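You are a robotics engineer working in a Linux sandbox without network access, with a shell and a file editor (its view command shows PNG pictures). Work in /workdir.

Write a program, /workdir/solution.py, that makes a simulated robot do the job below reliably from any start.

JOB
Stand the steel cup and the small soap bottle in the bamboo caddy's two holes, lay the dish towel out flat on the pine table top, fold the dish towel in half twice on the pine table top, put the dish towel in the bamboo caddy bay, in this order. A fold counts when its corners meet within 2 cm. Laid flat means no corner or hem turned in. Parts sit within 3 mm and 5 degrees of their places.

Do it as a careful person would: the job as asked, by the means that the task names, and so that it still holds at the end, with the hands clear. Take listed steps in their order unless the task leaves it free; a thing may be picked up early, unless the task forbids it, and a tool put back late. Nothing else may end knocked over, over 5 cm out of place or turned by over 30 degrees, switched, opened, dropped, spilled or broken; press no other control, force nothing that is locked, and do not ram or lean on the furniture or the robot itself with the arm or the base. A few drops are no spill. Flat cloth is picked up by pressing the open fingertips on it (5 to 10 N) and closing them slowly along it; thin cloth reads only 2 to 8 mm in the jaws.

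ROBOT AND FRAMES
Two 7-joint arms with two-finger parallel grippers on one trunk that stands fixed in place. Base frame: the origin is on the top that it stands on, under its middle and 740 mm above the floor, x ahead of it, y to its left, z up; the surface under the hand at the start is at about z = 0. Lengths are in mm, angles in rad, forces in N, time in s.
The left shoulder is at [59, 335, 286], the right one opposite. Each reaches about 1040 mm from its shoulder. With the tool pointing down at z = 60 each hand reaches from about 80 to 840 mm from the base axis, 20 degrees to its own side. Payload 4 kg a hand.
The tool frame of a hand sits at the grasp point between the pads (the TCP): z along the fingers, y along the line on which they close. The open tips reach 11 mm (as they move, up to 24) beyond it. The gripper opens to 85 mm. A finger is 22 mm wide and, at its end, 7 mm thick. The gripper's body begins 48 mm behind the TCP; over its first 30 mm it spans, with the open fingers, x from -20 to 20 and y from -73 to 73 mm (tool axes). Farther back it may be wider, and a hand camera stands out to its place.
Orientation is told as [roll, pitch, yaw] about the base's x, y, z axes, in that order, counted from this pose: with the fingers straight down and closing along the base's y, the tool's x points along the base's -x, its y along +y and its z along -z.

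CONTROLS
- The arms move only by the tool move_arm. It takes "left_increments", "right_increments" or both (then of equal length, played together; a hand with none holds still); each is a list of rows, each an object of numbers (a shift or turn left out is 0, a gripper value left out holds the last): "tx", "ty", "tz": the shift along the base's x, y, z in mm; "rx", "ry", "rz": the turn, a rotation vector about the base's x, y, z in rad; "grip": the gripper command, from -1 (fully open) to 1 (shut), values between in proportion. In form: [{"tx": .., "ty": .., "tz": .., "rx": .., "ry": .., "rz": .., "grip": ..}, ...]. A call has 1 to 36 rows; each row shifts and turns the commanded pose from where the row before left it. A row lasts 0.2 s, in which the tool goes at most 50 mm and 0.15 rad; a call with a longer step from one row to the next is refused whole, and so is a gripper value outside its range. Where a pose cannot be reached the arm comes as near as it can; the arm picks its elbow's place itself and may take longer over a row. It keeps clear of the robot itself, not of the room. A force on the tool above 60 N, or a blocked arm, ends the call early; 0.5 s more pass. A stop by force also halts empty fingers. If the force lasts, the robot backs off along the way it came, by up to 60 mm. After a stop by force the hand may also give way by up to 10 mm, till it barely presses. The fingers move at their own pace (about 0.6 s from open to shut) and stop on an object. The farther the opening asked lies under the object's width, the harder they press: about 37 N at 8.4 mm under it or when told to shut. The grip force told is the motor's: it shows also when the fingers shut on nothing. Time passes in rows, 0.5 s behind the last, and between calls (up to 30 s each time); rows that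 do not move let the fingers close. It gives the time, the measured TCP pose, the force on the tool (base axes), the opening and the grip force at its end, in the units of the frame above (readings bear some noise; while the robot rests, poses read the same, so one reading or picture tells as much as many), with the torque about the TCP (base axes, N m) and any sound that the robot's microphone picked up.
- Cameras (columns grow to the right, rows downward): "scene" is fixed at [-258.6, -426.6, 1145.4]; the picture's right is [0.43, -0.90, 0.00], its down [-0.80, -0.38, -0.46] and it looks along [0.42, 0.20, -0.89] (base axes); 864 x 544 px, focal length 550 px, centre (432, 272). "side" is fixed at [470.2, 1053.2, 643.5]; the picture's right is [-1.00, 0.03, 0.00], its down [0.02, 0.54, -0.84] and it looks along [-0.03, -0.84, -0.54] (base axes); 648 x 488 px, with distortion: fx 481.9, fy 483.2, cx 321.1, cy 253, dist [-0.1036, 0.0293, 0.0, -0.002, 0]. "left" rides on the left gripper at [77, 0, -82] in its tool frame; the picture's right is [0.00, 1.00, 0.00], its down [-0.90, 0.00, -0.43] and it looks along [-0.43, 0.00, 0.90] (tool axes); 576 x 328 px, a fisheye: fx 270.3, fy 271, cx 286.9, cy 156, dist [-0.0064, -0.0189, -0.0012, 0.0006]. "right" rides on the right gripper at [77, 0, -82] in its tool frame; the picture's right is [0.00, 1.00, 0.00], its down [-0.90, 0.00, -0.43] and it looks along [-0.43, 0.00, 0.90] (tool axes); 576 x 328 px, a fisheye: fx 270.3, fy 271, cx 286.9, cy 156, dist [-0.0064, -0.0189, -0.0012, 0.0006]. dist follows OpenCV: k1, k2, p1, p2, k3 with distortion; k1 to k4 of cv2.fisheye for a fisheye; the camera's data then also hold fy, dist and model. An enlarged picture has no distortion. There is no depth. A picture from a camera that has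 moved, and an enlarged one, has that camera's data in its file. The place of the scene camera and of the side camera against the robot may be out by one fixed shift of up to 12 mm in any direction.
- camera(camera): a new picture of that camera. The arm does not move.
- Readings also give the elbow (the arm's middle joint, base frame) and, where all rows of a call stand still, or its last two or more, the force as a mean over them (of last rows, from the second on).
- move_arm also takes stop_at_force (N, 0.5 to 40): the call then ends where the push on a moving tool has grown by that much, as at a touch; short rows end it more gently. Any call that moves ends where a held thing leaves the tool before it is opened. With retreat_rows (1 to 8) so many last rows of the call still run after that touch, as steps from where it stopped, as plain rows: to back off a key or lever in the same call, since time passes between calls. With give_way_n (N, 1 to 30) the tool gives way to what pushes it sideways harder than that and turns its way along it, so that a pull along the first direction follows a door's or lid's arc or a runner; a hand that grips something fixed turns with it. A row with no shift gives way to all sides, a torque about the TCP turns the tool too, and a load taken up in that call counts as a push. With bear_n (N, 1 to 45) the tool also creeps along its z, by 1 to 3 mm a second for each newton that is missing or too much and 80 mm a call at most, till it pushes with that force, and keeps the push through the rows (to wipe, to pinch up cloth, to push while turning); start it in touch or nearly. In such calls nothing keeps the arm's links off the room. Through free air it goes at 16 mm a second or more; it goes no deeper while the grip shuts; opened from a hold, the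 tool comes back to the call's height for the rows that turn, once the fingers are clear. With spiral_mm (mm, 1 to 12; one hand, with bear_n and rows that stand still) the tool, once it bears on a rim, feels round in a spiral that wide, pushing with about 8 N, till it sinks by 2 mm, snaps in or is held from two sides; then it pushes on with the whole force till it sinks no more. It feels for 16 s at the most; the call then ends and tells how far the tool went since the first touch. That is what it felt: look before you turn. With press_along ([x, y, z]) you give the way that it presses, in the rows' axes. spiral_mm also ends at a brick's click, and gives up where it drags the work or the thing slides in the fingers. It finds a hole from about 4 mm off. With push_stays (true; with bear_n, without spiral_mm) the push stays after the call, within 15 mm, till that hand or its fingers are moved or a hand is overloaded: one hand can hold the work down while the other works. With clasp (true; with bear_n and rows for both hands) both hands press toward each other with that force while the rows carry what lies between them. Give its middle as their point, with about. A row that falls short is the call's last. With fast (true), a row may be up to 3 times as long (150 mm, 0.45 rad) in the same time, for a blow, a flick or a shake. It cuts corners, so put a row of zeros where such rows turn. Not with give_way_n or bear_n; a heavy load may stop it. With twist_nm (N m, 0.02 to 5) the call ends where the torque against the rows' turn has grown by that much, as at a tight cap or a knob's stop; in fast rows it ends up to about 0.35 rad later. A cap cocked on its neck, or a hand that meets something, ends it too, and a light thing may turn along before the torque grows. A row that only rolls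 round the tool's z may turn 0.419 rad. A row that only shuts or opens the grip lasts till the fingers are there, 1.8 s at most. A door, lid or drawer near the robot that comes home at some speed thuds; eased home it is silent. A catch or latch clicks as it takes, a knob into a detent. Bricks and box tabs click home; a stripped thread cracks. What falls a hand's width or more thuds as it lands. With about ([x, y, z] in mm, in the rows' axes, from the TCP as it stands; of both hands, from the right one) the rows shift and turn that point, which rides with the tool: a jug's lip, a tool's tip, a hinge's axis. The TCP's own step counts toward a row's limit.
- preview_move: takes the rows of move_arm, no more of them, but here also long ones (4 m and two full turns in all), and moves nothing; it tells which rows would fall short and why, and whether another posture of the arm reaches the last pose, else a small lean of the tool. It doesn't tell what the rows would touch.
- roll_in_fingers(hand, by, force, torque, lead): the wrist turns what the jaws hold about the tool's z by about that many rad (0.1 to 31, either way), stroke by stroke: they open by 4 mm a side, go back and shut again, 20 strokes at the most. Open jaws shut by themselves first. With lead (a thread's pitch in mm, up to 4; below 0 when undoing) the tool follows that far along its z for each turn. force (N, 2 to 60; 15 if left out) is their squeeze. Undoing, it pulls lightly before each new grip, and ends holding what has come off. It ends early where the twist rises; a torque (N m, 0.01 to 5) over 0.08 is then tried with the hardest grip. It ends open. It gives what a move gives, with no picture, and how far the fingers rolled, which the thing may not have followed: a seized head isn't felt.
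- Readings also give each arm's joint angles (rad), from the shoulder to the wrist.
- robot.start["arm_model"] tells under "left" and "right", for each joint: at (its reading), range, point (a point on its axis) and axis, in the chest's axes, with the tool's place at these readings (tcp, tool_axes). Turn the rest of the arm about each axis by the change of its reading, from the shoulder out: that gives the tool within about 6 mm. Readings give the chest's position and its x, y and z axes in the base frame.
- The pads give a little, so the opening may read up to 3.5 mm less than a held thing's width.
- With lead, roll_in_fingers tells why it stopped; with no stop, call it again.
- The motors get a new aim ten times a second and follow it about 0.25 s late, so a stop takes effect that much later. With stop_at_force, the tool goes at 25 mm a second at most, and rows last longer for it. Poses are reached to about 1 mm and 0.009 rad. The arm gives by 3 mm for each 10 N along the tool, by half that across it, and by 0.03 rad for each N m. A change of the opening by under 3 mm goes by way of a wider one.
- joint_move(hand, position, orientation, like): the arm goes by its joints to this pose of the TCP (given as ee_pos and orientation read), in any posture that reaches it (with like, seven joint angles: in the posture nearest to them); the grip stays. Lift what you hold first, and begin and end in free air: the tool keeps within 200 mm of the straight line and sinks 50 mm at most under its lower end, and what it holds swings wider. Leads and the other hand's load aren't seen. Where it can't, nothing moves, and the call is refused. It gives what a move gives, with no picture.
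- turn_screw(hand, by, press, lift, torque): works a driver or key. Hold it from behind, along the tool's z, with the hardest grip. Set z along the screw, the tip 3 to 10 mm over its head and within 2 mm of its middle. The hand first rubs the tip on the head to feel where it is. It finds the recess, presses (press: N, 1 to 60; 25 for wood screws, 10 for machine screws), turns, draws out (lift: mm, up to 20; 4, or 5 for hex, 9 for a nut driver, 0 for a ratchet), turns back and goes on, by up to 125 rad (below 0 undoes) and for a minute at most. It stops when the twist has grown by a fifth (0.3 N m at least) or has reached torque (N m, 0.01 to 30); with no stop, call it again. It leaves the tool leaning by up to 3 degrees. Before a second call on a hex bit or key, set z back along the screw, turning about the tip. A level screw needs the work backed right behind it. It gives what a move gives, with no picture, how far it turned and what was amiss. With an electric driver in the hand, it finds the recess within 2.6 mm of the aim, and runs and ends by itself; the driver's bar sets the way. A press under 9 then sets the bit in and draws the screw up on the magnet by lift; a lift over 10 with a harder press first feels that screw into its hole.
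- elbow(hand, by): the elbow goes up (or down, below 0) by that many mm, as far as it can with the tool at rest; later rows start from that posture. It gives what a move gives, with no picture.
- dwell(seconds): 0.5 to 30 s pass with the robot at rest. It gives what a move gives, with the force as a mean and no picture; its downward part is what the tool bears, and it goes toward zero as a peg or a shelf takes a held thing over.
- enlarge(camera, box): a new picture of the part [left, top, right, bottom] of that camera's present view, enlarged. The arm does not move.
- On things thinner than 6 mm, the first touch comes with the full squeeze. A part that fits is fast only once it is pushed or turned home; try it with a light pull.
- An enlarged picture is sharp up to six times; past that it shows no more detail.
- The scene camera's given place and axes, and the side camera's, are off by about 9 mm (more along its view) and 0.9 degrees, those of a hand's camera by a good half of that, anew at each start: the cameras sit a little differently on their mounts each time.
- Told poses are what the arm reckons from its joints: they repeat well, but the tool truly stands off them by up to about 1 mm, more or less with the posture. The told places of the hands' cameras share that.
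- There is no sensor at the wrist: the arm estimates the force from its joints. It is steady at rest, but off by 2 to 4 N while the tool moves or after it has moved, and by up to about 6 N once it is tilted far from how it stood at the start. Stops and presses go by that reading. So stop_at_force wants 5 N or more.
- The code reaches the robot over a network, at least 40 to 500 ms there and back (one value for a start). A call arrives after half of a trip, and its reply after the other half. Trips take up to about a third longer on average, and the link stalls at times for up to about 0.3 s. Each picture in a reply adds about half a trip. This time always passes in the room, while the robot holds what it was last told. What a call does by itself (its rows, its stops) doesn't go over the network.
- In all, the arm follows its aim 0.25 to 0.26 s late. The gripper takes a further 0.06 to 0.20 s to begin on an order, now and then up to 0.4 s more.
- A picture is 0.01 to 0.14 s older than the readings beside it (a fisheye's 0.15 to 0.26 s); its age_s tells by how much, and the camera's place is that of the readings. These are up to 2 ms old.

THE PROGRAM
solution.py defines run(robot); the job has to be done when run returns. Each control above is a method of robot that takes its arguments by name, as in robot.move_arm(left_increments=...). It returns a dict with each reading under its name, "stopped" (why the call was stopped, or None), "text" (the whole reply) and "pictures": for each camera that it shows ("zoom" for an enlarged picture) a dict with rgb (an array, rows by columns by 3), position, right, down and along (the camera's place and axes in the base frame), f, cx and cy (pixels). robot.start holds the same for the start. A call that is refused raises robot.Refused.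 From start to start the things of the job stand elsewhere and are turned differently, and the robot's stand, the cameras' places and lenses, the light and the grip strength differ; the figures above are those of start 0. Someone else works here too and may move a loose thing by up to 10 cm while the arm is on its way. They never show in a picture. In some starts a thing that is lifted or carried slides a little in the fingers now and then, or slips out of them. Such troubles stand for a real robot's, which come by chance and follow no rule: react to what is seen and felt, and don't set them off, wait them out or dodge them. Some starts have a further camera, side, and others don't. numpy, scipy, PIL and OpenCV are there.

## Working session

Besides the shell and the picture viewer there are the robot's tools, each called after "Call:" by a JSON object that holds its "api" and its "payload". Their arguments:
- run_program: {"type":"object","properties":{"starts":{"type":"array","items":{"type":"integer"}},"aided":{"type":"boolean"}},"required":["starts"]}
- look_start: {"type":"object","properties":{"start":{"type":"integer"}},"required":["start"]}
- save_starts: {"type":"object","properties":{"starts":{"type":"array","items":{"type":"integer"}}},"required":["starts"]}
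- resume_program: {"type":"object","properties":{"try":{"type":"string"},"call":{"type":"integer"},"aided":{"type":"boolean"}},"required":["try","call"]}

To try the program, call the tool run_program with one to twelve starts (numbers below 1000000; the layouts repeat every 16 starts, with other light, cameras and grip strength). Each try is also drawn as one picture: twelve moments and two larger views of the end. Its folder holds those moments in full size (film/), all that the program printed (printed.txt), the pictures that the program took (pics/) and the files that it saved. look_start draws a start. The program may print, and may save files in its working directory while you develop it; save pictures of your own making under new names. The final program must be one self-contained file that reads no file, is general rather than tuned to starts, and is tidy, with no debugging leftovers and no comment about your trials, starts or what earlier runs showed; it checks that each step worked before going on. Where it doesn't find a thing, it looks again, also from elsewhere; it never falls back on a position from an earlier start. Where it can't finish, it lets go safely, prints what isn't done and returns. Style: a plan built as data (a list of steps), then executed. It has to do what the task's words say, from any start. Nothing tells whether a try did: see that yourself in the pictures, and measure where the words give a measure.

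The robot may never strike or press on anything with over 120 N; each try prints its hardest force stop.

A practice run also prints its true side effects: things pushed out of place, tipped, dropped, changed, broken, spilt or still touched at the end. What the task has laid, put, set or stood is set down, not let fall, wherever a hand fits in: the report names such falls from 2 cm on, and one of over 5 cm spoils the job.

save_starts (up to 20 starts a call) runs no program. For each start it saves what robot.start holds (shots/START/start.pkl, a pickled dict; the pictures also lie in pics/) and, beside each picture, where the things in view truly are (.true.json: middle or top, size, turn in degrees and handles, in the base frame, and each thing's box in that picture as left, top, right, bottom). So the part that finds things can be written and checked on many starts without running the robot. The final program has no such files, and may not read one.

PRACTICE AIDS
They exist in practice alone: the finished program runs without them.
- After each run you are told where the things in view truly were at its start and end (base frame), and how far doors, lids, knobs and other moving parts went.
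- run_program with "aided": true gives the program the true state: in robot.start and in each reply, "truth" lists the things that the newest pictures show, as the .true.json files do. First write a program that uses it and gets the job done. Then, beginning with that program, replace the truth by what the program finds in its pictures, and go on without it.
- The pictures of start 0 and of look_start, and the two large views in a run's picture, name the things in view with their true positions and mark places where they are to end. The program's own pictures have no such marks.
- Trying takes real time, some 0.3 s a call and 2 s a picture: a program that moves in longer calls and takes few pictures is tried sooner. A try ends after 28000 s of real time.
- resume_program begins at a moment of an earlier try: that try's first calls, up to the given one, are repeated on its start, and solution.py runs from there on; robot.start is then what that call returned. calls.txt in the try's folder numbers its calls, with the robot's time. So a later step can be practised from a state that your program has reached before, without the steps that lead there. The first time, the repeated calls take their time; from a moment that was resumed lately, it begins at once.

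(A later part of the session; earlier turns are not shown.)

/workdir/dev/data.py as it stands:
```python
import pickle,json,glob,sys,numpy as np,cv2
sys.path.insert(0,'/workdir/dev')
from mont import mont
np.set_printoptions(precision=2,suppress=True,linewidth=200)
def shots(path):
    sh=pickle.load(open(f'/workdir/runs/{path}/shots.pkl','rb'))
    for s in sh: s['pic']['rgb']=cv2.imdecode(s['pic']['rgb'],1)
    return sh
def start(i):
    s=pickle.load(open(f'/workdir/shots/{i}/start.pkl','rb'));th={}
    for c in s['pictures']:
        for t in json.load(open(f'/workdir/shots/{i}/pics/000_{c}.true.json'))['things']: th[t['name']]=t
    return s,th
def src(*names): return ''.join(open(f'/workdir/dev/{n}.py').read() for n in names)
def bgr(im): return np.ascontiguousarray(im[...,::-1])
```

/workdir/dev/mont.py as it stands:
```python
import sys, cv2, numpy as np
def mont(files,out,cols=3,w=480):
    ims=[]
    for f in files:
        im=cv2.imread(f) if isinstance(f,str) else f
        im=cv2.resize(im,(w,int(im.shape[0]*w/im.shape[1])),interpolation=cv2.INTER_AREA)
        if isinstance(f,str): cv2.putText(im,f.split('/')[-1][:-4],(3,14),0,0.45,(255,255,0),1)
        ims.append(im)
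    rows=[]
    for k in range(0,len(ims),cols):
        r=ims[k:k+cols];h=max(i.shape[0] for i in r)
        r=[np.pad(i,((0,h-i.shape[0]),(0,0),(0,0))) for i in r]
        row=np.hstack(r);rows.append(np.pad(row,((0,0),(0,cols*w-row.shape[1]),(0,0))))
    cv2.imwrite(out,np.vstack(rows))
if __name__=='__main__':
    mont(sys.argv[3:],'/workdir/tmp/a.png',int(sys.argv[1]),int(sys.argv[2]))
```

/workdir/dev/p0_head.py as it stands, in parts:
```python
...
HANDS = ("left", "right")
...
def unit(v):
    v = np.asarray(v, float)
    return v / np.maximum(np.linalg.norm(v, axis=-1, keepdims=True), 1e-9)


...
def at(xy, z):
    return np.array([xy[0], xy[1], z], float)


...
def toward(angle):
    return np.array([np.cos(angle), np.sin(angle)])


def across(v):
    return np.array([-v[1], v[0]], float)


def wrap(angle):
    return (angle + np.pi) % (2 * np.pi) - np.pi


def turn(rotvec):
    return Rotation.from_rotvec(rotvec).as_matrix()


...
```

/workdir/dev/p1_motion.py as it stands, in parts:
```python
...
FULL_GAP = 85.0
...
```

View /workdir/tmp/a.png

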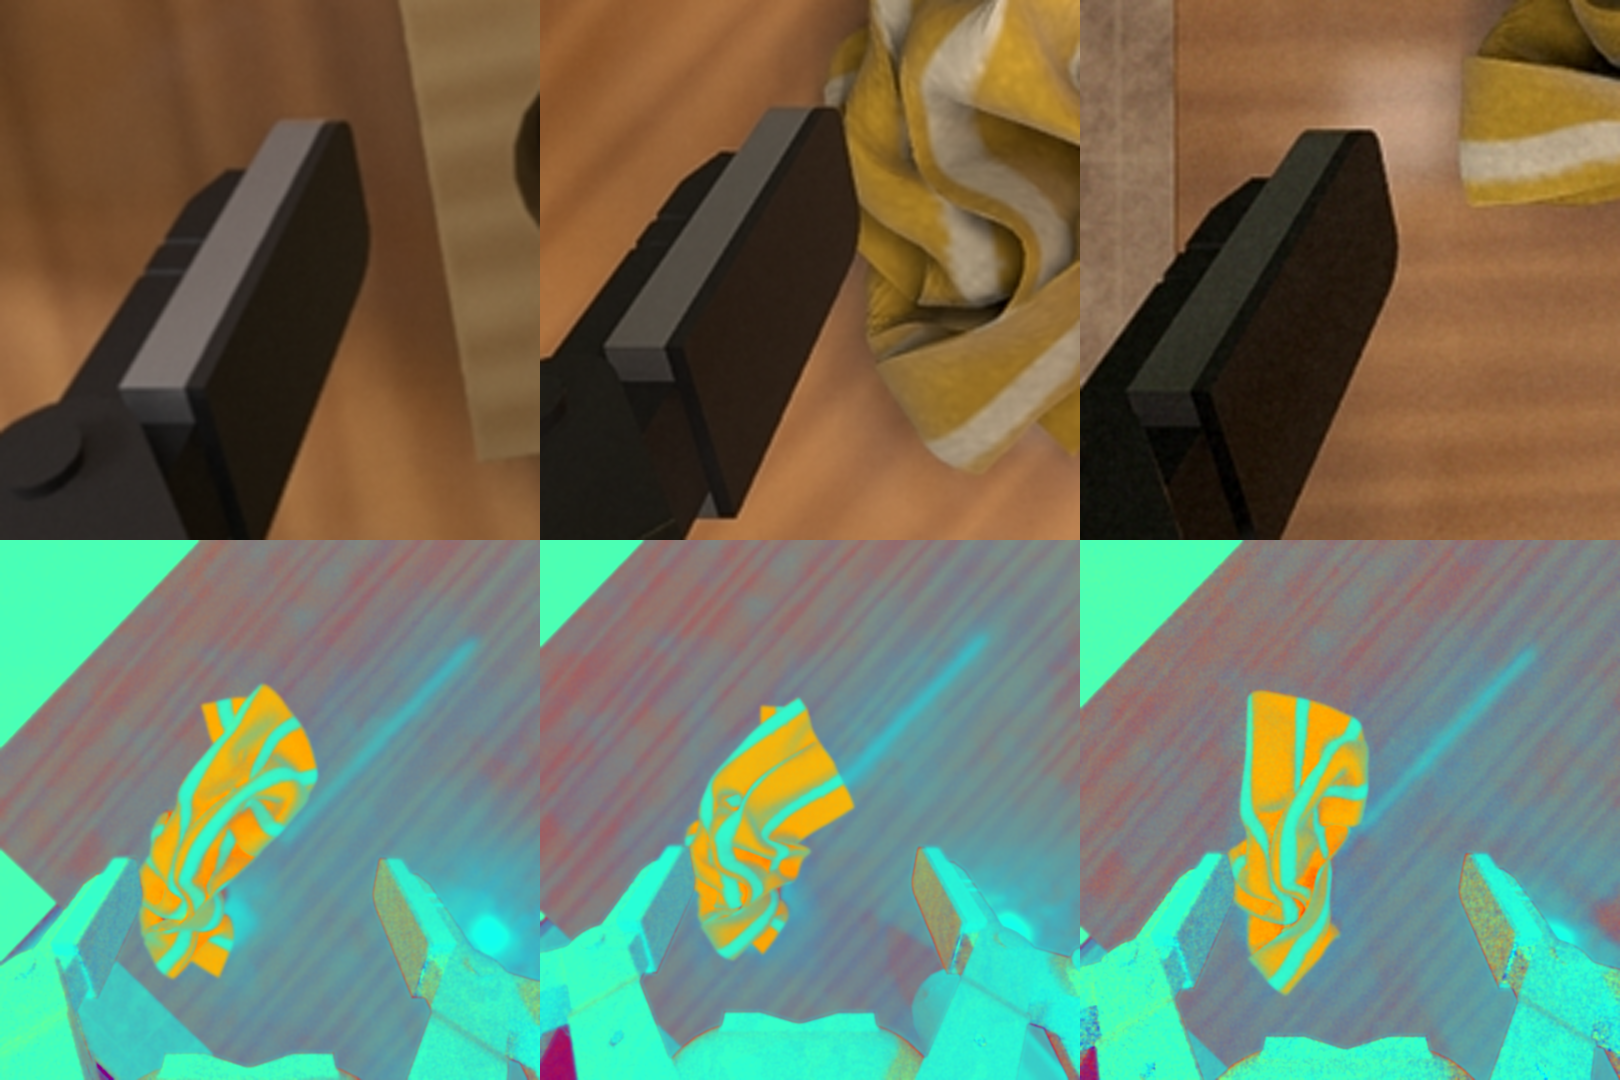

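```bash
cd /workdir; cat > tmp/t3.py <<'E'
import sys; sys.path.insert(0,'/workdir/dev')
from data import *
exec(src('p0_head'))
for i in (0,7,13,18):
    for s in shots(f'004_start{i}'):
        if s['kind']!='enlarge': continue
        h=s['cam'];st=s['state'];p=s['pic']
        R=Rotation.from_euler('xyz',st[h+'_orientation']).as_matrix()@np.diag([-1.,1,-1])
        A=np.array([p['right'],p['down'],p['along']])@R
        print(i,h,s['tag'],R.T@(p['position']-st[h+'_ee_pos']),np.round(A[2]*1000),np.round(A[0]*1000),st[h+'_finger_gap'])
s=shots('004_start0')[-2];im=bgr(s['pic']['rgb']);print(s['tag'])
exec("v=s['pic']")
xs,ys=np.meshgrid(np.arange(600,200,-.5),np.arange(-220,-470,-.5),indexing='ij')
P=np.dstack([xs,ys,xs*0+40])-v['position'];z=P@v['along']
o=cv2.remap(im,(v['cx']+v['f']*(P@v['right'])/z).astype('f4'),(v['cy']+v['f']*(P@v['down'])/z).astype('f4'),1)
s=[s for s in shots('004_start1') if s['tag']=='survey2' and s['kind']=='enlarge'][0];v=s['pic']
P=np.dstack([xs,ys-100,xs*0+40])-v['position'];z=P@v['along']
o2=cv2.remap(bgr(v['rgb']),(v['cx']+v['f']*(P@v['right'])/z).astype('f4'),(v['cy']+v['f']*(P@v['down'])/z).astype('f4'),1)
cv2.imwrite('tmp/a.png',np.hstack([o,o2]))
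E
python3 tmp/t3.py
```

```text
0 left towel [ 76.81  -0.39 -81.36] [-431.   -1.  902.] [  -0. 1000.    1.] 85.3
0 right survey1 [ 76.98   0.67 -81.81] [-431.   -1.  902.] [  -0. 1000.    1.] 85.3
0 right survey2 [ 77.93   0.53 -80.71] [-438.   -1.  899.] [  -0. 1000.    1.] 85.3
0 right holes2 [ 76.49   0.33 -81.45] [-429.   -1.  903.] [  -1. 1000.    1.] 85.3
0 left towel2 [ 76.56  -0.29 -80.93] [-432.    1.  902.] [   1. 1000.   -0.] 85.3
7 right survey1 [ 76.48   0.32 -81.85] [-429.   -2.  903.] [  -1. 1000.    2.] 85.2
7 right survey2 [ 77.05   0.12 -81.21] [-435.   -1.  900.] [  -2. 1000.    0.] 85.2
7 right holes2 [ 76.71  -0.48 -81.82] [-430.   -0.  903.] [  -1. 1000.   -0.] 85.2
7 left towel2 [ 76.25  -0.24 -81.45] [-432.   -2.  902.] [  -2. 1000.    1.] 85.2
13 left towel [ 77.14  -0.13 -81.25] [-430.    1.  903.] [  -0. 1000.   -1.] 85.2
13 right survey1 [ 76.94   0.56 -81.41] [-431.   -1.  902.] [   0. 1000.    1.] 85.2
13 right survey2 [ 77.35   0.36 -80.88] [-434.   -1.  901.] [  -0. 1000.    1.] 85.2
13 right holes [ 76.92  -0.49 -81.72] [-431.    1.  902.] [   0. 1000.   -1.] 85.2
13 right holes2 [ 77.03  -0.22 -81.52] [-430.   -1.  903.] [  -1. 1000.    0.] 85.2
13 left towel2 [ 77.26  -0.67 -81.22] [-429.    1.  903.] [   1. 1000.   -0.] 85.2
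18 left towel [ 76.38  -0.46 -81.28] [-429.   -0.  903.] [  -2. 1000.   -0.] 85.1
18 right survey1 [ 76.8    0.33 -81.89] [-430.   -1.  903.] [  -1. 1000.    1.] 85.1
18 right survey2 [ 77.46   0.31 -80.86] [-435.   -2.  900.] [  -0. 1000.    2.] 85.1
18 right holes2 [ 76.42  -0.4  -81.81] [-429.   -0.  903.] [  -1. 1000.    0.] 85.1
18 left towel2 [ 76.24  -0.31 -81.6 ] [-431.   -2.  903.] [  -0. 1000.    2.] 85.1
holes2
```

View /workdir/tmp/a.png

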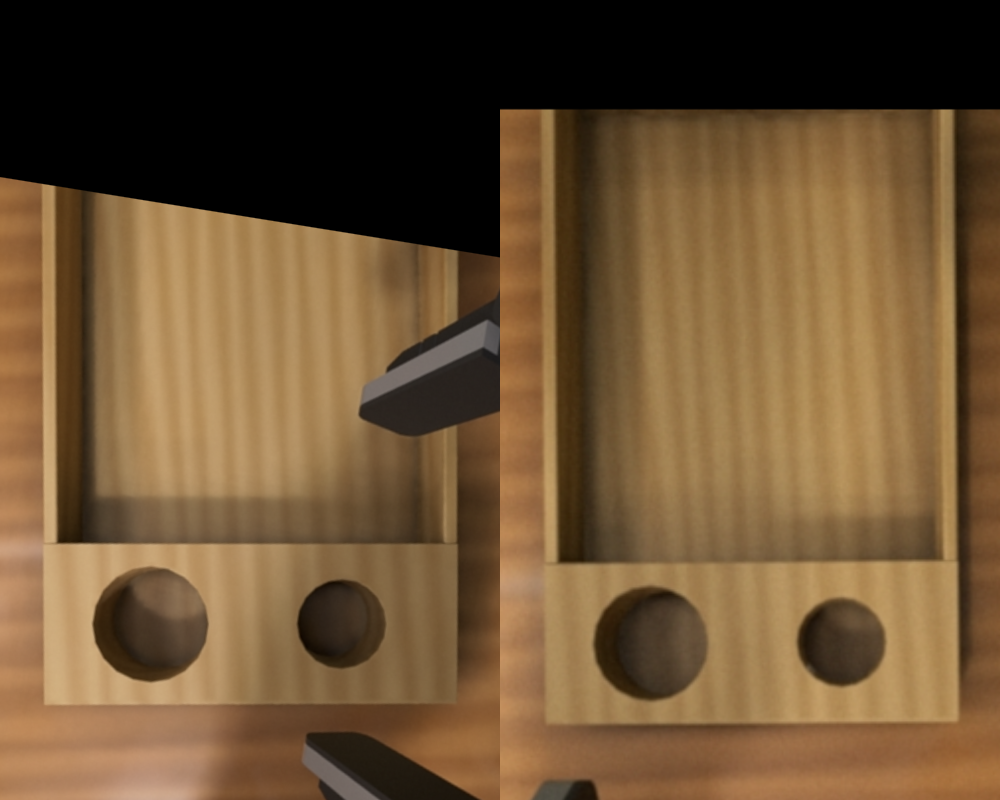

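```bash
cd /workdir; cat > dev/p2_view.py <<'E'
# ---------------------------------------------------------------- cameras

CAMERA_PLACE = np.array([76.8, 0.0, -81.6])
CAMERA_TILT = 0.4455
CAMERA_AXES = np.array([[0, 1, 0], [-np.cos(CAMERA_TILT), 0, -np.sin(CAMERA_TILT)],
                        [-np.sin(CAMERA_TILT), 0, np.cos(CAMERA_TILT)]])
PAD_TIP, PAD_HALF_WIDTH, PAD_THICKNESS = 11.0, 11.0, 7.0


class View:
    """A picture and its camera; `offset` is the camera's shift and turn on its mount."""

    def __init__(self, picture, offset=None, gap=None):
        self.rgb = np.asarray(picture["rgb"], np.float32)
        self.focal = np.array([picture["f"], picture.get("fy", picture["f"])])
        self.centre = np.array([picture["cx"], picture["cy"]]) - 0.5
        self.model, self.lens = picture.get("model"), picture.get("dist")
        axes = np.array([picture["right"], picture["down"], picture["along"]], float)
        self.told = np.array(picture["position"], float), Rotation.from_matrix(axes).as_matrix()
        self.gap = gap
        self.mount(np.zeros(6) if offset is None else offset)

    def mount(self, offset):
        position, axes = self.told
        self.position, self.axes = position + offset[:3] @ axes, turn(offset[3:]) @ axes

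    def from_tool(self, points):
        position, axes = self.told
        return position + (points - CAMERA_PLACE) @ CAMERA_AXES.T @ axes

    def pixels(self, points):
        local = (points - self.position) @ self.axes.T
        flat = local[..., :2] / np.maximum(local[..., 2:], 1e-3)
        radius = np.maximum(np.linalg.norm(flat, axis=-1, keepdims=True), 1e-9)
        if self.model == "fisheye":
            angle = np.minimum(np.arctan(radius), 1.3)
            flat = flat / radius * angle * np.polyval([*self.lens[::-1], 1], angle ** 2)
            flat = np.where(angle < 1.02, flat, 9.0)
        elif self.model == "radial":
            flat = flat * np.polyval([self.lens[1], self.lens[0], 1], np.minimum(radius, 1.2) ** 2)
        return self.centre + self.focal * flat

    def rays(self, pixels):
        flat = (np.asarray(pixels, float) - self.centre) / self.focal
        if self.model == "fisheye":
            radius = np.maximum(np.linalg.norm(flat, axis=-1, keepdims=True), 1e-9)
            angle = radius
            for _ in range(5):
                angle = radius / np.polyval([*self.lens[::-1], 1], angle ** 2)
            flat = flat / radius * np.tan(np.minimum(angle, 1.4))
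        return unit(np.concatenate([flat, np.ones_like(flat[..., :1])], axis=-1) @ self.axes)

    def on_level(self, pixels, z):
        rays = self.rays(pixels)
        return self.position + rays * (z - self.position[2]) / np.minimum(rays[..., 2:], -1e-3)

    def at_height(self, xy, seen_at, z):
        """Where a point that was taken to be at the height `seen_at` lies if it is at z."""
        share = (self.position[2] - z) / (self.position[2] - seen_at)
        return self.position[:2] + (xy - self.position[:2]) * share

    def free(self):
        """The pixels that the camera's own hand does not hide."""
        mask = np.ones(self.rgb.shape[:2], np.uint8)
        if self.gap is not None:
            half = self.gap / 2
            tip = PAD_TIP + 13 * np.sqrt(1 - min(self.gap / FULL_GAP, 1) ** 2)
            for side in (-1, 1):
                finger = [[x, side * y, z] for x in (-13, 13) for y, z in
                          ((half - 2, tip + 2), (half + 10, tip + 2), (half + 18, tip - 14), (half - 2, tip - 42))]
                linkage = [[x, side * y, z] for x in (-22, 18) for y, z in
                           ((half + 1, tip - 36), (half + 30, tip - 34), (75, -60), (6, -75), (75, -80))]
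                body = [[x, side * y, z] for x in (-38, 20) for y in (0, 32) for z in (-46, -90)]
                for part in (finger, linkage, body):
                    corners = np.clip(self.pixels(self.from_tool(np.array(part, float))), -3000, 3000)
                    cv2.fillConvexPoly(mask, cv2.convexHull(corners.astype(np.int32)), 0)
        return mask.astype(np.float32)

    def read(self, image, points):
        """The image's values at points of the room; zero outside of it."""
        return read_pixels(image, self.pixels(points))


def read_pixels(image, pixels):
    flat = pixels.reshape(-1, 2).astype(np.float32)
    padded = np.pad(flat, ((0, -len(flat) % 1024), (0, 0))).reshape(-1, 1024, 2)
    values = cv2.remap(image, padded, None, cv2.INTER_LINEAR)
    return values.reshape(-1, *image.shape[2:])[:len(flat)].reshape(pixels.shape[:-1] + image.shape[2:])


class Grid:
    """A map of the table; rows run along x and columns along y."""

    def __init__(self, low, high, step):
        self.low, self.step = np.array(low, float), step
        self.xy = np.stack(np.meshgrid(*[np.arange(a, b, step) for a, b in zip(low, high)], indexing="ij"), axis=-1)

    def level(self, z):
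        return np.concatenate([self.xy, np.full_like(self.xy[..., :1], z)], axis=-1)

    def read(self, image, xy):
        return read_pixels(image, ((xy - self.low) / self.step)[..., ::-1])

    def place(self, index):
        return self.low + np.array(index, float) * self.step

    def peak(self, score):
        index = np.unravel_index(np.argmax(score), score.shape)
        return self.place(index), float(score[index])


def blur(image, sigma):
    return cv2.GaussianBlur(image, (0, 0), sigma)


def ramp(values, low, high):
    return np.clip((values - low) / (high - low), 0, 1).astype(np.float32)


def tints(rgb, sigma=0.8):
    """Per pixel: how yellow and how strong its colour is beside the wood's (0 and 1), and its brightness."""
    logs = np.log(blur(rgb, sigma) + 5)
    green_red, green_blue = logs[..., 1] - logs[..., 0], logs[..., 1] - logs[..., 2]
    wood = (green_red < -0.25) & (green_blue > 0.3) & (green_blue < 0.9) & (logs[..., 0] > 4.3)
    if wood.mean() < 0.02:
        usual = -0.38, 0.55, 4.7
    else:
        usual = np.median(green_red[wood]), np.median(green_blue[wood]), np.median(logs[..., 1][wood])
    return (green_red - usual[0] + 0.62 * (green_blue - usual[1]),
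            (green_blue - green_red) / (usual[1] - usual[0]), np.exp(logs[..., 1] - usual[2]))


def line_points(a, b, count):
    """Points of an edge, and its direction at each."""
    a, b = np.array(a, float), np.array(b, float)
    return np.linspace(a, b, count), np.tile(unit(b - a), (count, 1))


def ring_points(middle, radius, z, count=40):
    around = toward(np.linspace(0, 2 * np.pi, count, endpoint=False)).T
    return np.c_[middle + radius * around, np.full(count, z)], np.c_[-around[:, 1], around[:, 0], np.zeros(count)]


def join(edges):
    return tuple(np.concatenate(part) for part in zip(*edges))


def edge_normals(view, points, tangents):
    pixels = view.pixels(points)
    along = unit(view.pixels(points + 0.5 * tangents) - pixels)
    return pixels, np.stack([-along[..., 1], along[..., 0]], axis=-1)


def fit_edges(view, image, model, start, spreads, reaches, least_step, free=None):
    """Fits a model's edges to steps in an image that fall toward the right of each edge as pictured.

    Gives the model's figures and the share of its edge points that met such a step.
    """
    figures, share = np.array(start, float), 0.0
    for reach in reaches:
        pixels, normals = edge_normals(view, *model(figures))
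        offsets = np.arange(-reach - 1, reach + 1.01, 0.25)
        places = pixels[:, None] + normals[:, None] * offsets[:, None]
        profile = read_pixels(image, places)
        steps = profile[:, :-8] - profile[:, 8:]
        best = np.argmax(steps * (1 - 0.3 * np.abs(offsets[4:-4]) / reach), axis=1)
        window = np.abs(np.arange(steps.shape[1]) - best[:, None]) <= 4
        top = steps[np.arange(len(best)), best]
        weights = np.maximum(steps - 0.6 * top[:, None], 0) * window + 1e-9
        found = pixels + normals * ((weights @ offsets[4:-4]) / weights.sum(axis=1))[:, None]
        visible = read_pixels(np.ones_like(image) if free is None else free, places).min(axis=1) > 0.99
        good = visible & (top > least_step)
        if good.sum() < 8:
            return figures, 0.0

        def misses(trial):
            off = ((view.pixels(model(trial)[0]) - found) * normals).sum(axis=1)
            return np.r_[off[good], (trial - start) / spreads]

        figures = least_squares(misses, figures, loss="cauchy", f_scale=max(0.5, reach / 5), x_scale=spreads).x
        share = (np.abs(misses(figures)[:good.sum()]) < 1).sum() / max(visible.sum(), len(visible) / 2)
    return figures, share


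def pad_outline(gap):
    """The edges of both finger pads that stand out against the table, in the tool's frame."""
    edges = []
    for side in (-1, 1):
        inner, outer = side * (gap / 2 + PAD[0]), side * (gap / 2 + PAD[1])
        for a, b, count in (([PAD[2], outer, 0], [PAD[2], outer, 7], 5),
                            ([PAD[3], outer - side, PAD[4]], [PAD[3], inner + 1.5 * side, PAD[4]], 8),
                            ([7, inner, PAD[4]], [-5, inner, PAD[4]], 10),
                            ([PAD[5], inner, 4], [PAD[5], inner + side * PAD[6], -24], 24)):
            edges.append(line_points(*((a, b) if side < 0 else (b, a)), count))
    return join(edges)

PAD = np.array([0, 7, 11, 10, 11, -11, 0.0])

def mount_offset(view):
    """How a hand's camera sits on its mount, from where the open fingers show; None if they do not."""
    image = blur(2 * view.rgb[..., 0] - view.rgb[..., 2], 0.7)
    image = np.log(np.maximum(image, 0) + 30)
    points, tangents = pad_outline(view.gap)
    points, tangents = view.from_tool(points), view.from_tool(points + tangents) - view.from_tool(points)
    view.mount(np.zeros(6))
    shifts = np.array(list(product(np.arange(-12, 12.1, 1.0), repeat=3)))
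    pixels, normals = edge_normals(view, points - (shifts @ view.axes)[:, None], tangents)
    contrast = read_pixels(image, pixels - 2 * normals) - read_pixels(image, pixels + 2 * normals)
    start = np.r_[shifts[np.argmax(np.minimum(contrast, 1).mean(axis=1))], 0, 0, 0]

    def model(offset):
        view.mount(offset)
        return points, tangents

    offset, share = fit_edges(view, image, model, start, np.array([8, 8, 8, 0.01, 0.01, 0.01]), (4, 2, 1.5), 0.15)
    view.mount(offset)
    return offset if share > 0.7 else None


E
cat > tmp/t4.py <<'E'
import sys,time; sys.path.insert(0,'/workdir/dev')
from data import *
exec(src('p0_head','p1_motion','p2_view'))
ims=[]
for i in (0,1,2,4,7,9,11,12,13,14,15,18):
    for s in shots(f'004_start{i}'):
        if s['kind']!='enlarge' or s['cam']!='right': continue
        v=View(s['pic'],gap=s['state'][s['cam']+'_finger_gap']);t0=time.time()
        o=mount_offset(v)
        if i<4: print(i,s['tag'],None if o is None else o*[1,1,1,1000,1000,1000],round(time.time()-t0,2))
        if s['tag']=='survey1' and i in(0,7,13):
            im=cv2.resize(bgr(s['pic']['rgb']),None,fx=3,fy=3,interpolation=cv2.INTER_CUBIC)
            for p in v.pixels(v.from_tool(pad_outline(v.gap)[0])): cv2.circle(im,tuple(int(x) for x in p*3+1.5),1,(0,255,0),-1)
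            ims.append(im[870:1470,180:720]);m=bgr(s['pic']['rgb']);m[...,0]=np.where(v.free()<.5,160,m[...,0]);ims.append(m)
mont(ims[::2]+ims[1::2],'tmp/a.png',3,480)
E
python3 tmp/t4.py
```

```text
0 survey1 [ -6.46   4.91  -0.38 -43.96   0.23   1.68] 0.34
0 survey2 [ -5.78   5.59  -0.59 -52.22   3.6   -3.88] 0.25
0 holes2 [-6.34  1.09  1.07 -0.8   0.96  0.49] 0.25
1 survey1 [  0.41   5.29   0.38 -73.97  -0.03  -5.18] 0.24
1 survey2 [  0.4    3.78   0.87 -59.66  -0.21  -5.47] 0.23
1 holes2 [  0.62   3.96   0.94 -60.79   1.25  -6.  ] 0.23
2 survey1 [-3.26 -0.3   5.97 -1.22 -3.06  1.82] 0.24
2 survey2 [ -2.89   2.55   4.93 -39.31  -0.07   0.72] 0.25
2 holes2 [ -2.54   2.51   5.03 -37.35   2.49  -0.43] 0.3
```

View /workdir/tmp/a.png

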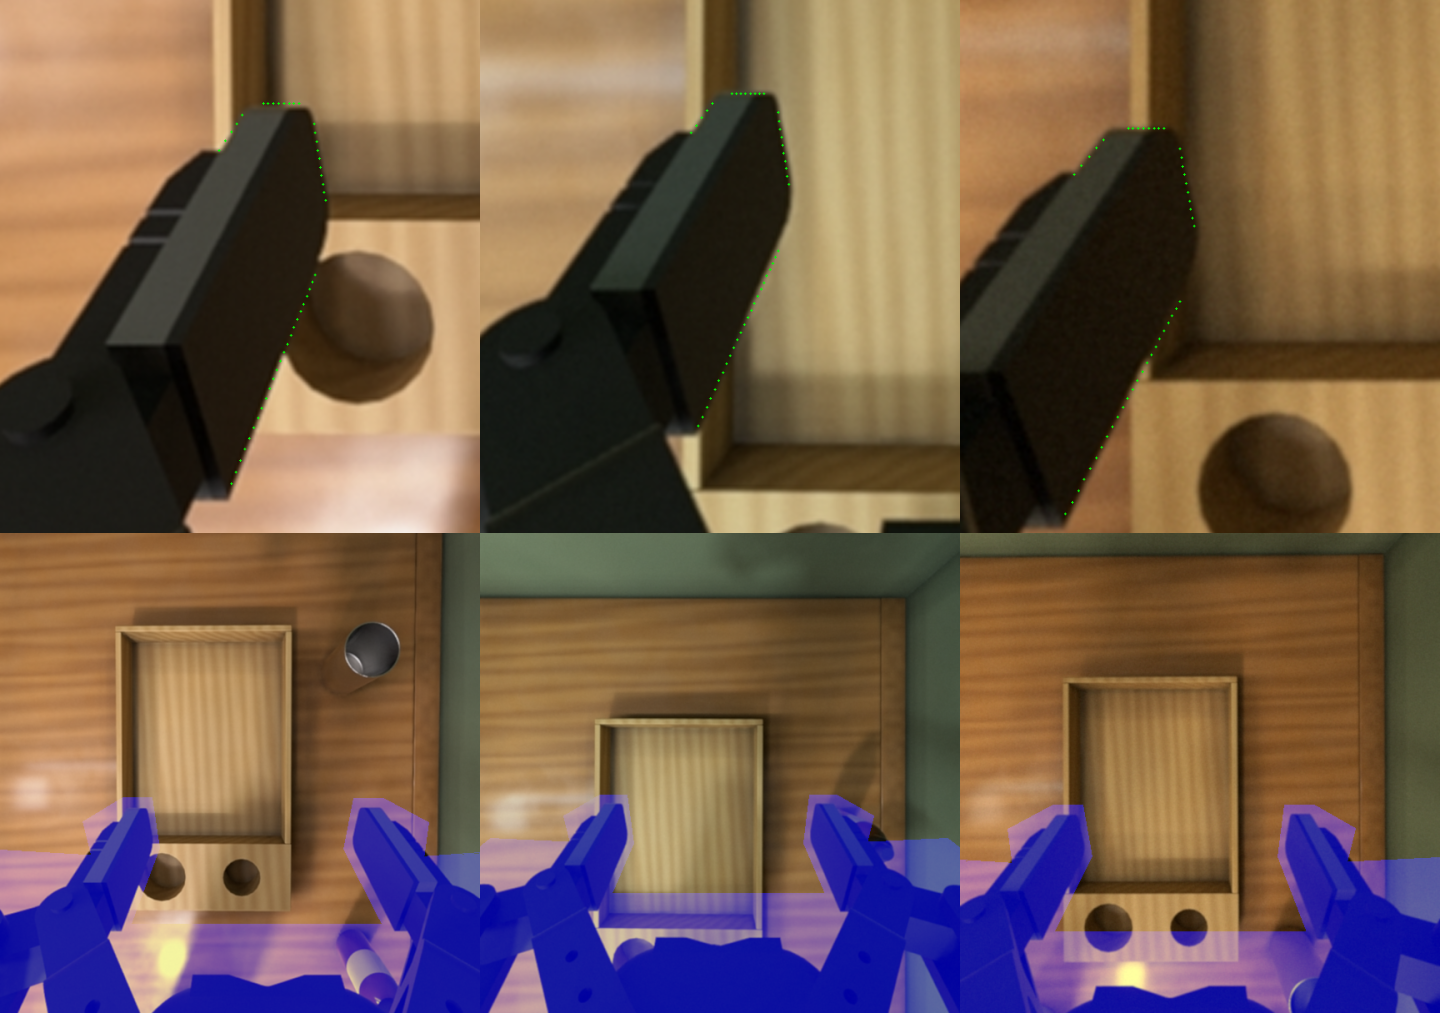

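```bash
cd /workdir; cat > tmp/t5.py <<'E'
import sys,time; sys.path.insert(0,'/workdir/dev')
from data import *
exec(src('p0_head','p1_motion','p2_view'))
ims=[]
def show(rgb):
    y,s,b=tints(rgb)
    return np.hstack([np.clip(128+y*500,0,255),np.clip(s*128,0,255)]).astype(np.uint8)[...,None].repeat(3,2)
for i,tag,kind in((0,'survey1','enlarge'),(14,'survey1','enlarge'),(7,'survey2','camera'),(11,'survey2','camera')):
    s=[s for s in shots(f'004_start{i}') if s['tag']==tag and s['kind']==kind][0]
    ims.append(show(s['pic']['rgb'].astype('f4')))
for i,c in((5,'scene'),(14,'right')): ims.append(show(start(i)[0]['pictures'][c]['rgb'].astype('f4')))
mont(ims,'tmp/a.png',2,800)
E
python3 tmp/t5.py
```

```text
(no output)
```

View /workdir/tmp/a.png

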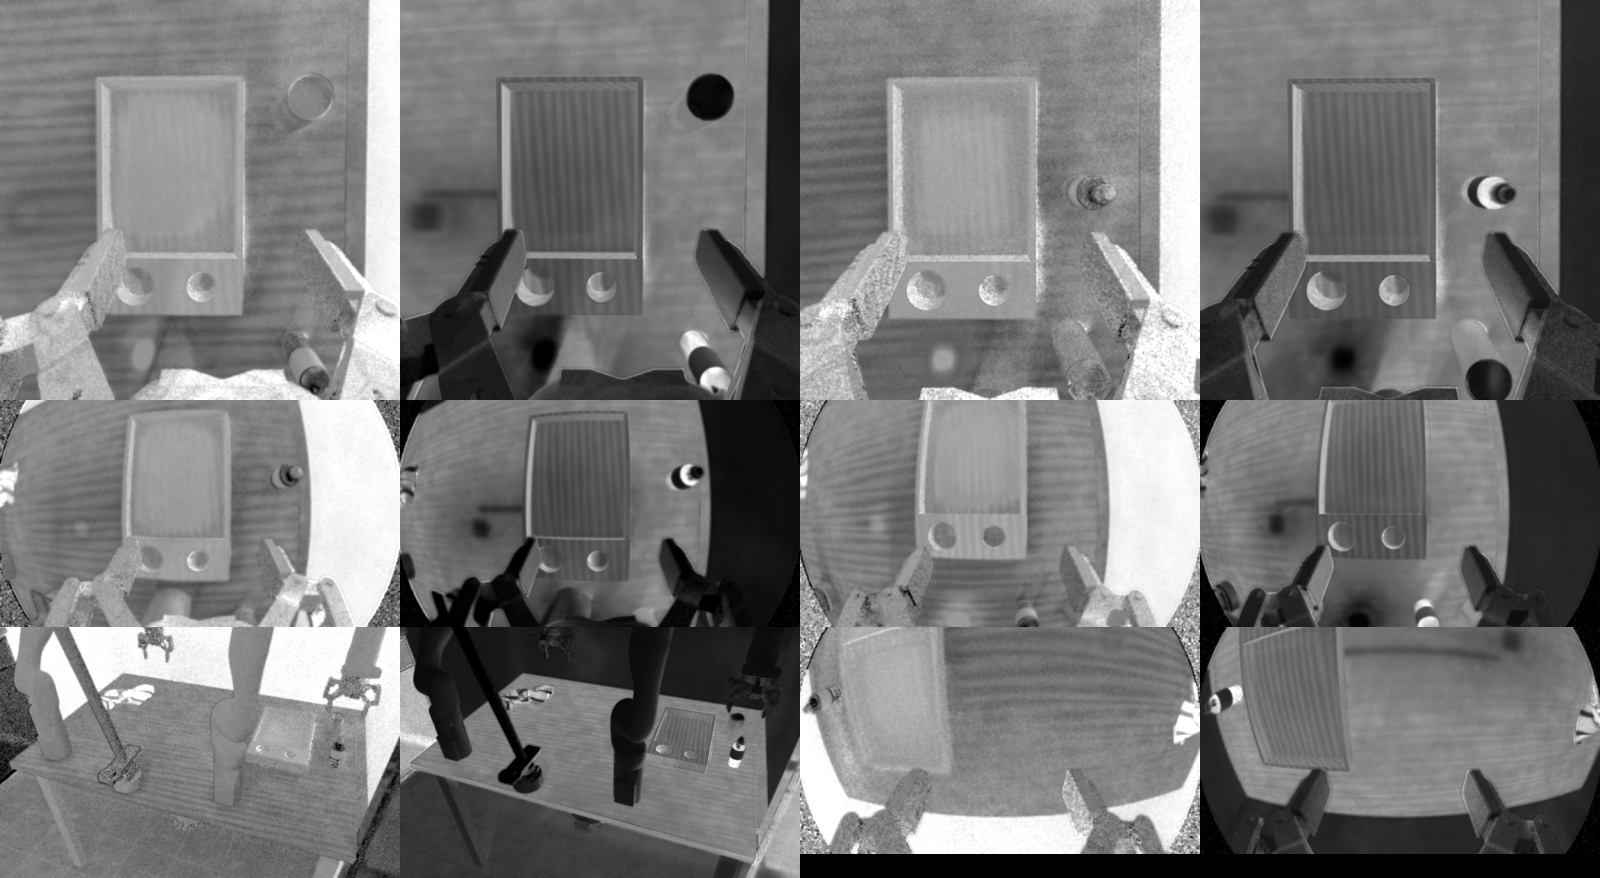

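```bash
cd /workdir; cat > dev/p3_find.py <<'E'
# ---------------------------------------------------------------- finding the room and the rigid things

TABLE_MAP = (-150, -950), (900, 800)
CADDY_HALF, CADDY_TOP, CADDY_FLOOR = np.array([168.0, 103.0]), 40.0, 6.0
BAY_MIDDLE, BAY_HALF = np.array([36.0, 0.0]), np.array([123.0, 95.0])


@dataclass(frozen=True)
class Vessel:
    """A round thing that belongs in one of the caddy's holes, given in the caddy's axes."""
    name: str
    radius: float
    height: float
    grip_height: float
    hole: tuple
    hole_radius: float


CUP = Vessel("steel cup", 27.5, 85.0, 70.0, (-128.0, 50.0), 28.5)
BOTTLE = Vessel("soap bottle", 21.0, 118.0, 78.0, (-128.0, -45.0), 22.0)


@dataclass
class Caddy:
    middle: np.ndarray
    yaw: float

    def place(self, local):
        axis = toward(self.yaw)
        return self.middle + np.asarray(local, float) @ np.array([axis, across(axis)])

    def outline(self):
        """The rims of the holes and the edges of the top, each with its darker side on the right."""
        edges = []
        for vessel in (CUP, BOTTLE):
            points, tangents = ring_points(self.place(vessel.hole), vessel.hole_radius, CADDY_TOP)
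            edges.append((points, -tangents))
        corners = self.place(CADDY_HALF * [[1, 1], [-1, 1], [-1, -1], [1, -1], [1, 1]])
        for a, b in zip(corners, corners[1:]):
            edges.append(line_points(at(a + 0.03 * (b - a), CADDY_TOP), at(b - 0.03 * (b - a), CADDY_TOP), 20))
        return join(edges)


def wall_shade(yellow, strength):
    return ramp(yellow, 0.12, 0.18) * ramp(strength, 0.6, 0.45)


def find_walls(views):
    """Where the table meets the wall ahead and the wall on the right; None for one that does not show."""
    grid = Grid(*TABLE_MAP, 4.0)
    ahead, beside = 0, 0
    for view, weight in views:
        yellow, strength, _ = tints(view.rgb)
        wood = view.read(ramp(strength, 0.5, 0.7) * ramp(yellow, 0.2, 0.14) * view.free(), grid.level(0))
        wall = view.read(wall_shade(yellow, strength) * view.free(), grid.level(0))
        for cells in (1, 2, 4, 7):
            ahead = ahead + weight * (np.roll(wood, cells, 0) * np.roll(wall, -cells, 0)).sum(axis=1)
            beside = beside + weight * (np.roll(wood, -cells, 1) * np.roll(wall, cells, 1)).sum(axis=0)
    ahead, beside = ndimage.gaussian_filter1d(ahead, 1), ndimage.gaussian_filter1d(beside, 1)
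    corner = grid.place([np.argmax(ahead), np.argmax(beside)])
    return [float(c) if votes.max() > 12 else None for c, votes in zip(corner, (ahead, beside))]


def find_caddy(views):
    """The caddy's rough place from its paler wood and its two dark holes, or None."""
    grid = Grid(*TABLE_MAP, 6.0)
    pale, dark, seen = np.zeros((3,) + grid.xy.shape[:2], np.float32)
    for view in views:
        yellow, strength, bright = tints(view.rgb)
        wood = view.read(ramp(strength, 0.5, 0.65) * ramp(yellow, 0.3, 0.2) * view.free(), grid.level(CADDY_TOP))
        light = view.read(np.log(bright), grid.level(CADDY_TOP))
        around = blur(light * wood, 4) / (blur(wood, 4) + 1e-3)
        pale += wood * view.read(2 * ramp(yellow, 0.02, 0.07) - 1, grid.level(CADDY_TOP))
        dark += wood * np.clip((around - light) / 0.25, -1, 1)
        seen += wood
    pale, dark = pale / np.maximum(seen, 1), dark / np.maximum(seen, 1)
    offsets = Grid((-222, -222), (223, 223), grid.step).xy
    best = (0.0, None)
    for yaw in np.radians(np.arange(0, 360, 5)):
        local = offsets @ np.array([toward(yaw), across(toward(yaw))]).T
        out = (np.abs(local) - CADDY_HALF).max(axis=-1)
        shape = np.where(out < 0, 0.4 + 0.6 * (out > -30), -1.0 * (out < 30))
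        holes = sum(np.linalg.norm(local - v.hole, axis=-1) < v.hole_radius for v in (CUP, BOTTLE))
        score = (cv2.filter2D(pale, -1, shape / np.abs(shape).sum(), borderType=cv2.BORDER_CONSTANT)
                 + cv2.filter2D(dark, -1, 0.5 * holes / holes.sum(), borderType=cv2.BORDER_CONSTANT))
        middle, value = grid.peak(score)
        if value > best[0]:
            best = (value, Caddy(middle, float(wrap(yaw))))
    return best[1] if best[0] > 0.45 else None


def fit_caddy(view, rough):
    """The caddy's exact place from its edges, or None if they are not where they should be."""
    image = np.log(blur(view.rgb[..., 1], 0.7) + 10)
    figures, share = fit_edges(view, image, lambda f: Caddy(f[:2], f[2]).outline(), np.r_[rough.middle, rough.yaw],
                               np.array([30, 30, 0.2]), (14, 7, 3, 1.5), 0.06, view.free())
    return Caddy(figures[:2], float(figures[2])) if share > 0.55 else None


def disc(radius, step, inner=-1.0):
    reach = np.ceil(radius / step) * step
    away = np.linalg.norm(Grid((-reach, -reach), (reach + 1, reach + 1), step).xy, axis=-1)
    kernel = (away <= radius) & (away > inner)
    return kernel / kernel.sum()


def find_vessel(views, vessel):
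    """The rough place of the standing cup or bottle, from the look of its top; None if it does not show."""
    grid = Grid(*TABLE_MAP, 3.0)
    score = 0
    for view in views:
        yellow, strength, bright = tints(view.rgb)
        free, clear = view.free(), 1 - wall_shade(yellow, strength)

        def share(image, z, radius, inner=-1.0):
            return cv2.filter2D(view.read(image * free, grid.level(z)), -1, disc(radius, grid.step, inner))

        if vessel is CUP:
            steel = ramp(strength, 0.55, 0.35) * clear
            match = (share(steel, vessel.height, 24) * share(ramp(bright, 0.9, 0.65), vessel.height, 24) ** 0.5
                     * share(1 - steel, vessel.height, 42, 32))
        else:
            amber = ramp(strength - 2 * yellow, 1.4, 1.7)
            match = (share(ramp(bright, 0.5, 0.35) * (1 - amber), vessel.height - 5, 8)
                     * np.minimum(share(amber, 82, 20, 12) / 0.45, 1))
        score = np.maximum(score, np.nan_to_num(match))
    middle, value = grid.peak(blur(score, 1.0))
    return middle if value > 0.45 else None


E
sed -i 's/share(ramp(bright, 0.9, 0.65), vessel.height, 24) \*\* 0.5/np.sqrt(np.abs(share(ramp(bright, 0.9, 0.65), vessel.height, 24)))/; s/np.nan_to_num(match)/match/' dev/p3_find.py
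cat > tmp/t6.py <<'E'
import sys,time; sys.path.insert(0,'/workdir/dev')
from data import *
exec(src('p0_head','p1_motion','p2_view','p3_find'))
for i in range(20):
    s,th=start(i);T=np.array(th['pine table top']['top']);t0=time.time()
    vs=[(View(s['pictures'][h],gap=85),1.0) for h in HANDS];sc=[(View(s['pictures']['scene']),0.5)]
    f=lambda w:[None if a is None else a-b for a,b in zip(w,T)]
    print(i,f(find_walls(vs)),f(find_walls(sc)),f(find_walls(vs+sc)),end=' ')
    c=find_caddy([v for v,_ in vs+sc]);print(c and (c.middle-th['bamboo caddy']['centre'][:2],round(c.yaw,2)),end=' ')
    for V,n in((CUP,'steel brush cup'),(BOTTLE,'small soap bottle')):
        p=find_vessel([v for v,_ in vs+sc],V);print(None if p is None else p-th[n]['centre'][:2],end=' ')
    print()
for i in (0,1,2,4,7,9,11,12,13,14,15,18):
    s,th=start(i);sh=[x for x in shots(f'004_start{i}') if x['cam']=='right' and 'survey' in x['tag']]
    vs=[View(x['pic'],gap=85) for x in sh];t0=time.time()
    c=find_caddy(vs);print(i,c.middle-th['bamboo caddy']['centre'][:2],round(c.yaw,2),round(time.time()-t0,2),end=' ')
    c=fit_caddy(vs[-1],c);print(c and (c.middle-th['bamboo caddy']['centre'][:2],round(c.yaw,3)),end=' ')
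    for V,n in((CUP,'steel brush cup'),(BOTTLE,'small soap bottle')):
        p=find_vessel(vs,V);print(None if p is None else p-th[n]['centre'][:2],end=' ')
    print()
E
python3 tmp/t6.py
```

```text
0 [np.float64(398.0), np.float64(-613.0)] [np.float64(394.0), np.float64(-617.0)] [np.float64(398.0), np.float64(-613.0)] (array([-6.,  7.]), 0.0) [-3. 11.] [ -39. 1331.] 
1 [np.float64(406.0), np.float64(-625.0)] [np.float64(422.0), np.float64(-641.0)] [np.float64(406.0), np.float64(-625.0)] (array([  6., -19.]), -0.09) [ 0. -2.] [-112. 1211.] 
2 [np.float64(386.0), np.float64(-633.0)] [np.float64(-290.0), np.float64(-609.0)] [np.float64(386.0), np.float64(-633.0)] (array([-6., -1.]), 0.0) [-3. -7.] [ 686. -241.] 
3 [np.float64(398.0), np.float64(-625.0)] [np.float64(410.0), np.float64(-645.0)] [np.float64(398.0), np.float64(-625.0)] (array([ -6., -47.]), -1.57) [3. 3.] [ 255. 1075.] 
4 [np.float64(388.0), np.float64(-601.0)] [np.float64(404.0), np.float64(-645.0)] [np.float64(392.0), np.float64(-601.0)] (array([ 2., -3.]), 0.09) [  0. -19.] [ -4. -10.] 
5 [np.float64(398.0), np.float64(-621.0)] [np.float64(434.0), np.float64(-665.0)] [np.float64(398.0), np.float64(-621.0)] (array([0., 5.]), -3.14) [-7.  1.] [ 13. -35.] 
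6 [np.float64(406.0), np.float64(-621.0)] [np.float64(422.0), np.float64(-633.0)] [np.float64(410.0), np.float64(-625.0)] (array([ 6., -5.]), 0.0) [ 18. -10.] [14.  2.] 
7 [np.float64(398.0), np.float64(-621.0)] [np.float64(374.0), np.float64(-629.0)] [np.float64(394.0), np.float64(-621.0)] (array([-26.,  -5.]), 0.0) [-132.  480.] [549. 569.] 
8 [np.float64(398.0), np.float64(-621.0)] [np.float64(414.0), np.float64(-637.0)] [np.float64(398.0), np.float64(-621.0)] (array([ 0., -5.]), 0.0) [-6. -1.] [ 242. 1214.] 
9 [np.float64(404.0), np.float64(-627.0)] [np.float64(412.0), np.float64(-611.0)] [np.float64(404.0), np.float64(-627.0)] (array([-10.,   1.]), 0.0) [-14.  11.] [  30. 1171.] 
10 [np.float64(398.0), np.float64(-621.0)] [np.float64(398.0), np.float64(-629.0)] [np.float64(398.0), np.float64(-625.0)] (array([6., 1.]), 0.0) [-6.  0.] [648. 712.] 
11 [np.float64(404.0), np.float64(-631.0)] [np.float64(416.0), np.float64(-603.0)] [np.float64(408.0), np.float64(-627.0)] (array([ 8., 13.]), 0.0) [10. 20.] [ 478. 1027.] 
12 [np.float64(398.0), np.float64(-625.0)] [np.float64(426.0), np.float64(-685.0)] [np.float64(418.0), np.float64(-625.0)] (array([6., 3.]), 0.0) [ 26. -57.] [ 14. -43.] 
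13 [np.float64(404.0), np.float64(-631.0)] [np.float64(344.0), np.float64(-611.0)] [np.float64(404.0), np.float64(-631.0)] (array([-34.,   1.]), 0.0) [-33.   8.] [ 535. 1076.] 
14 [np.float64(394.0), np.float64(-631.0)] [np.float64(-18.0), np.float64(-3.0)] [np.float64(398.0), np.float64(-631.0)] (array([48., -1.]), 0.09) [530. -45.] [  80. 1104.] 
15 [np.float64(398.0), np.float64(-617.0)] [np.float64(422.0), np.float64(-669.0)] [np.float64(402.0), np.float64(-617.0)] (array([ 24., -23.]), 0.09) [-110.  457.] [-3. 13.] 
16 [np.float64(410.0), np.float64(-625.0)] [np.float64(406.0), np.float64(-649.0)] [np.float64(410.0), np.float64(-625.0)] (array([  0., -11.]), 0.0) [0. 2.] [ -3. -16.] 
17 [np.float64(398.0), np.float64(-629.0)] [np.float64(386.0), np.float64(-641.0)] [np.float64(398.0), np.float64(-633.0)] (array([ -6., -13.]), 0.0) [-12. -14.] [ -88. 1121.] 
18 [np.float64(406.0), np.float64(-641.0)] [np.float64(394.0), np.float64(-657.0)] [np.float64(402.0), np.float64(-645.0)] (array([ -6., -25.]), 0.0) [  0. -16.] [-16. -25.] 
19 [np.float64(394.0), np.float64(-621.0)] [np.float64(382.0), np.float64(-577.0)] [np.float64(390.0), np.float64(-621.0)] (array([-18.,  37.]), 3.05) [-6.  0.] [-363.  604.] 
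0 [  6. -11.] 0.0 0.35 (array([ 4.59, -8.46]), -0.002) [  6. -10.] None 
1 [ 0. -1.] 0.0 0.35 (array([-1.85, -0.16]), 0.007) [ 3. -5.] [-1.  2.] 
2 [ 0. -1.] 0.0 0.35 (array([ 0.08, -1.72]), -0.008) [ 3. -4.] None 
4 [-4. -9.] 0.0 0.35 None [-165.  431.] [-7.  2.] 
7 [-2.  1.] 0.0 0.34 None [192. 339.] [-6.  8.] 
9 [8. 1.] 0.0 0.32 (array([4.92, 1.28]), 0.0) [106. 500.] None 
11 [-4.  1.] 0.0 0.35 (array([-4.17,  3.57]), -0.003) [ 31. 488.] None 
12 [-12.  -9.] 0.0 0.35 (array([-8.58, -5.56]), 0.001) [-4. -9.] None 
13 [-4.  7.] 0.0 0.35 (array([-2.48,  5.7 ]), 0.004) [-96. 452.] None 
14 [0. 5.] 0.0 0.35 (array([2.03, 1.2 ]), -0.008) [ 26. 471.] [-1.  3.] 
15 [6. 1.] 0.0 0.33 (array([3.86, 1.06]), 0.001) [  4. 472.] [0. 7.] 
18 [0. 5.] 0.0 0.32 (array([-0.25,  7.84]), -0.001) [3. 5.] None 
```

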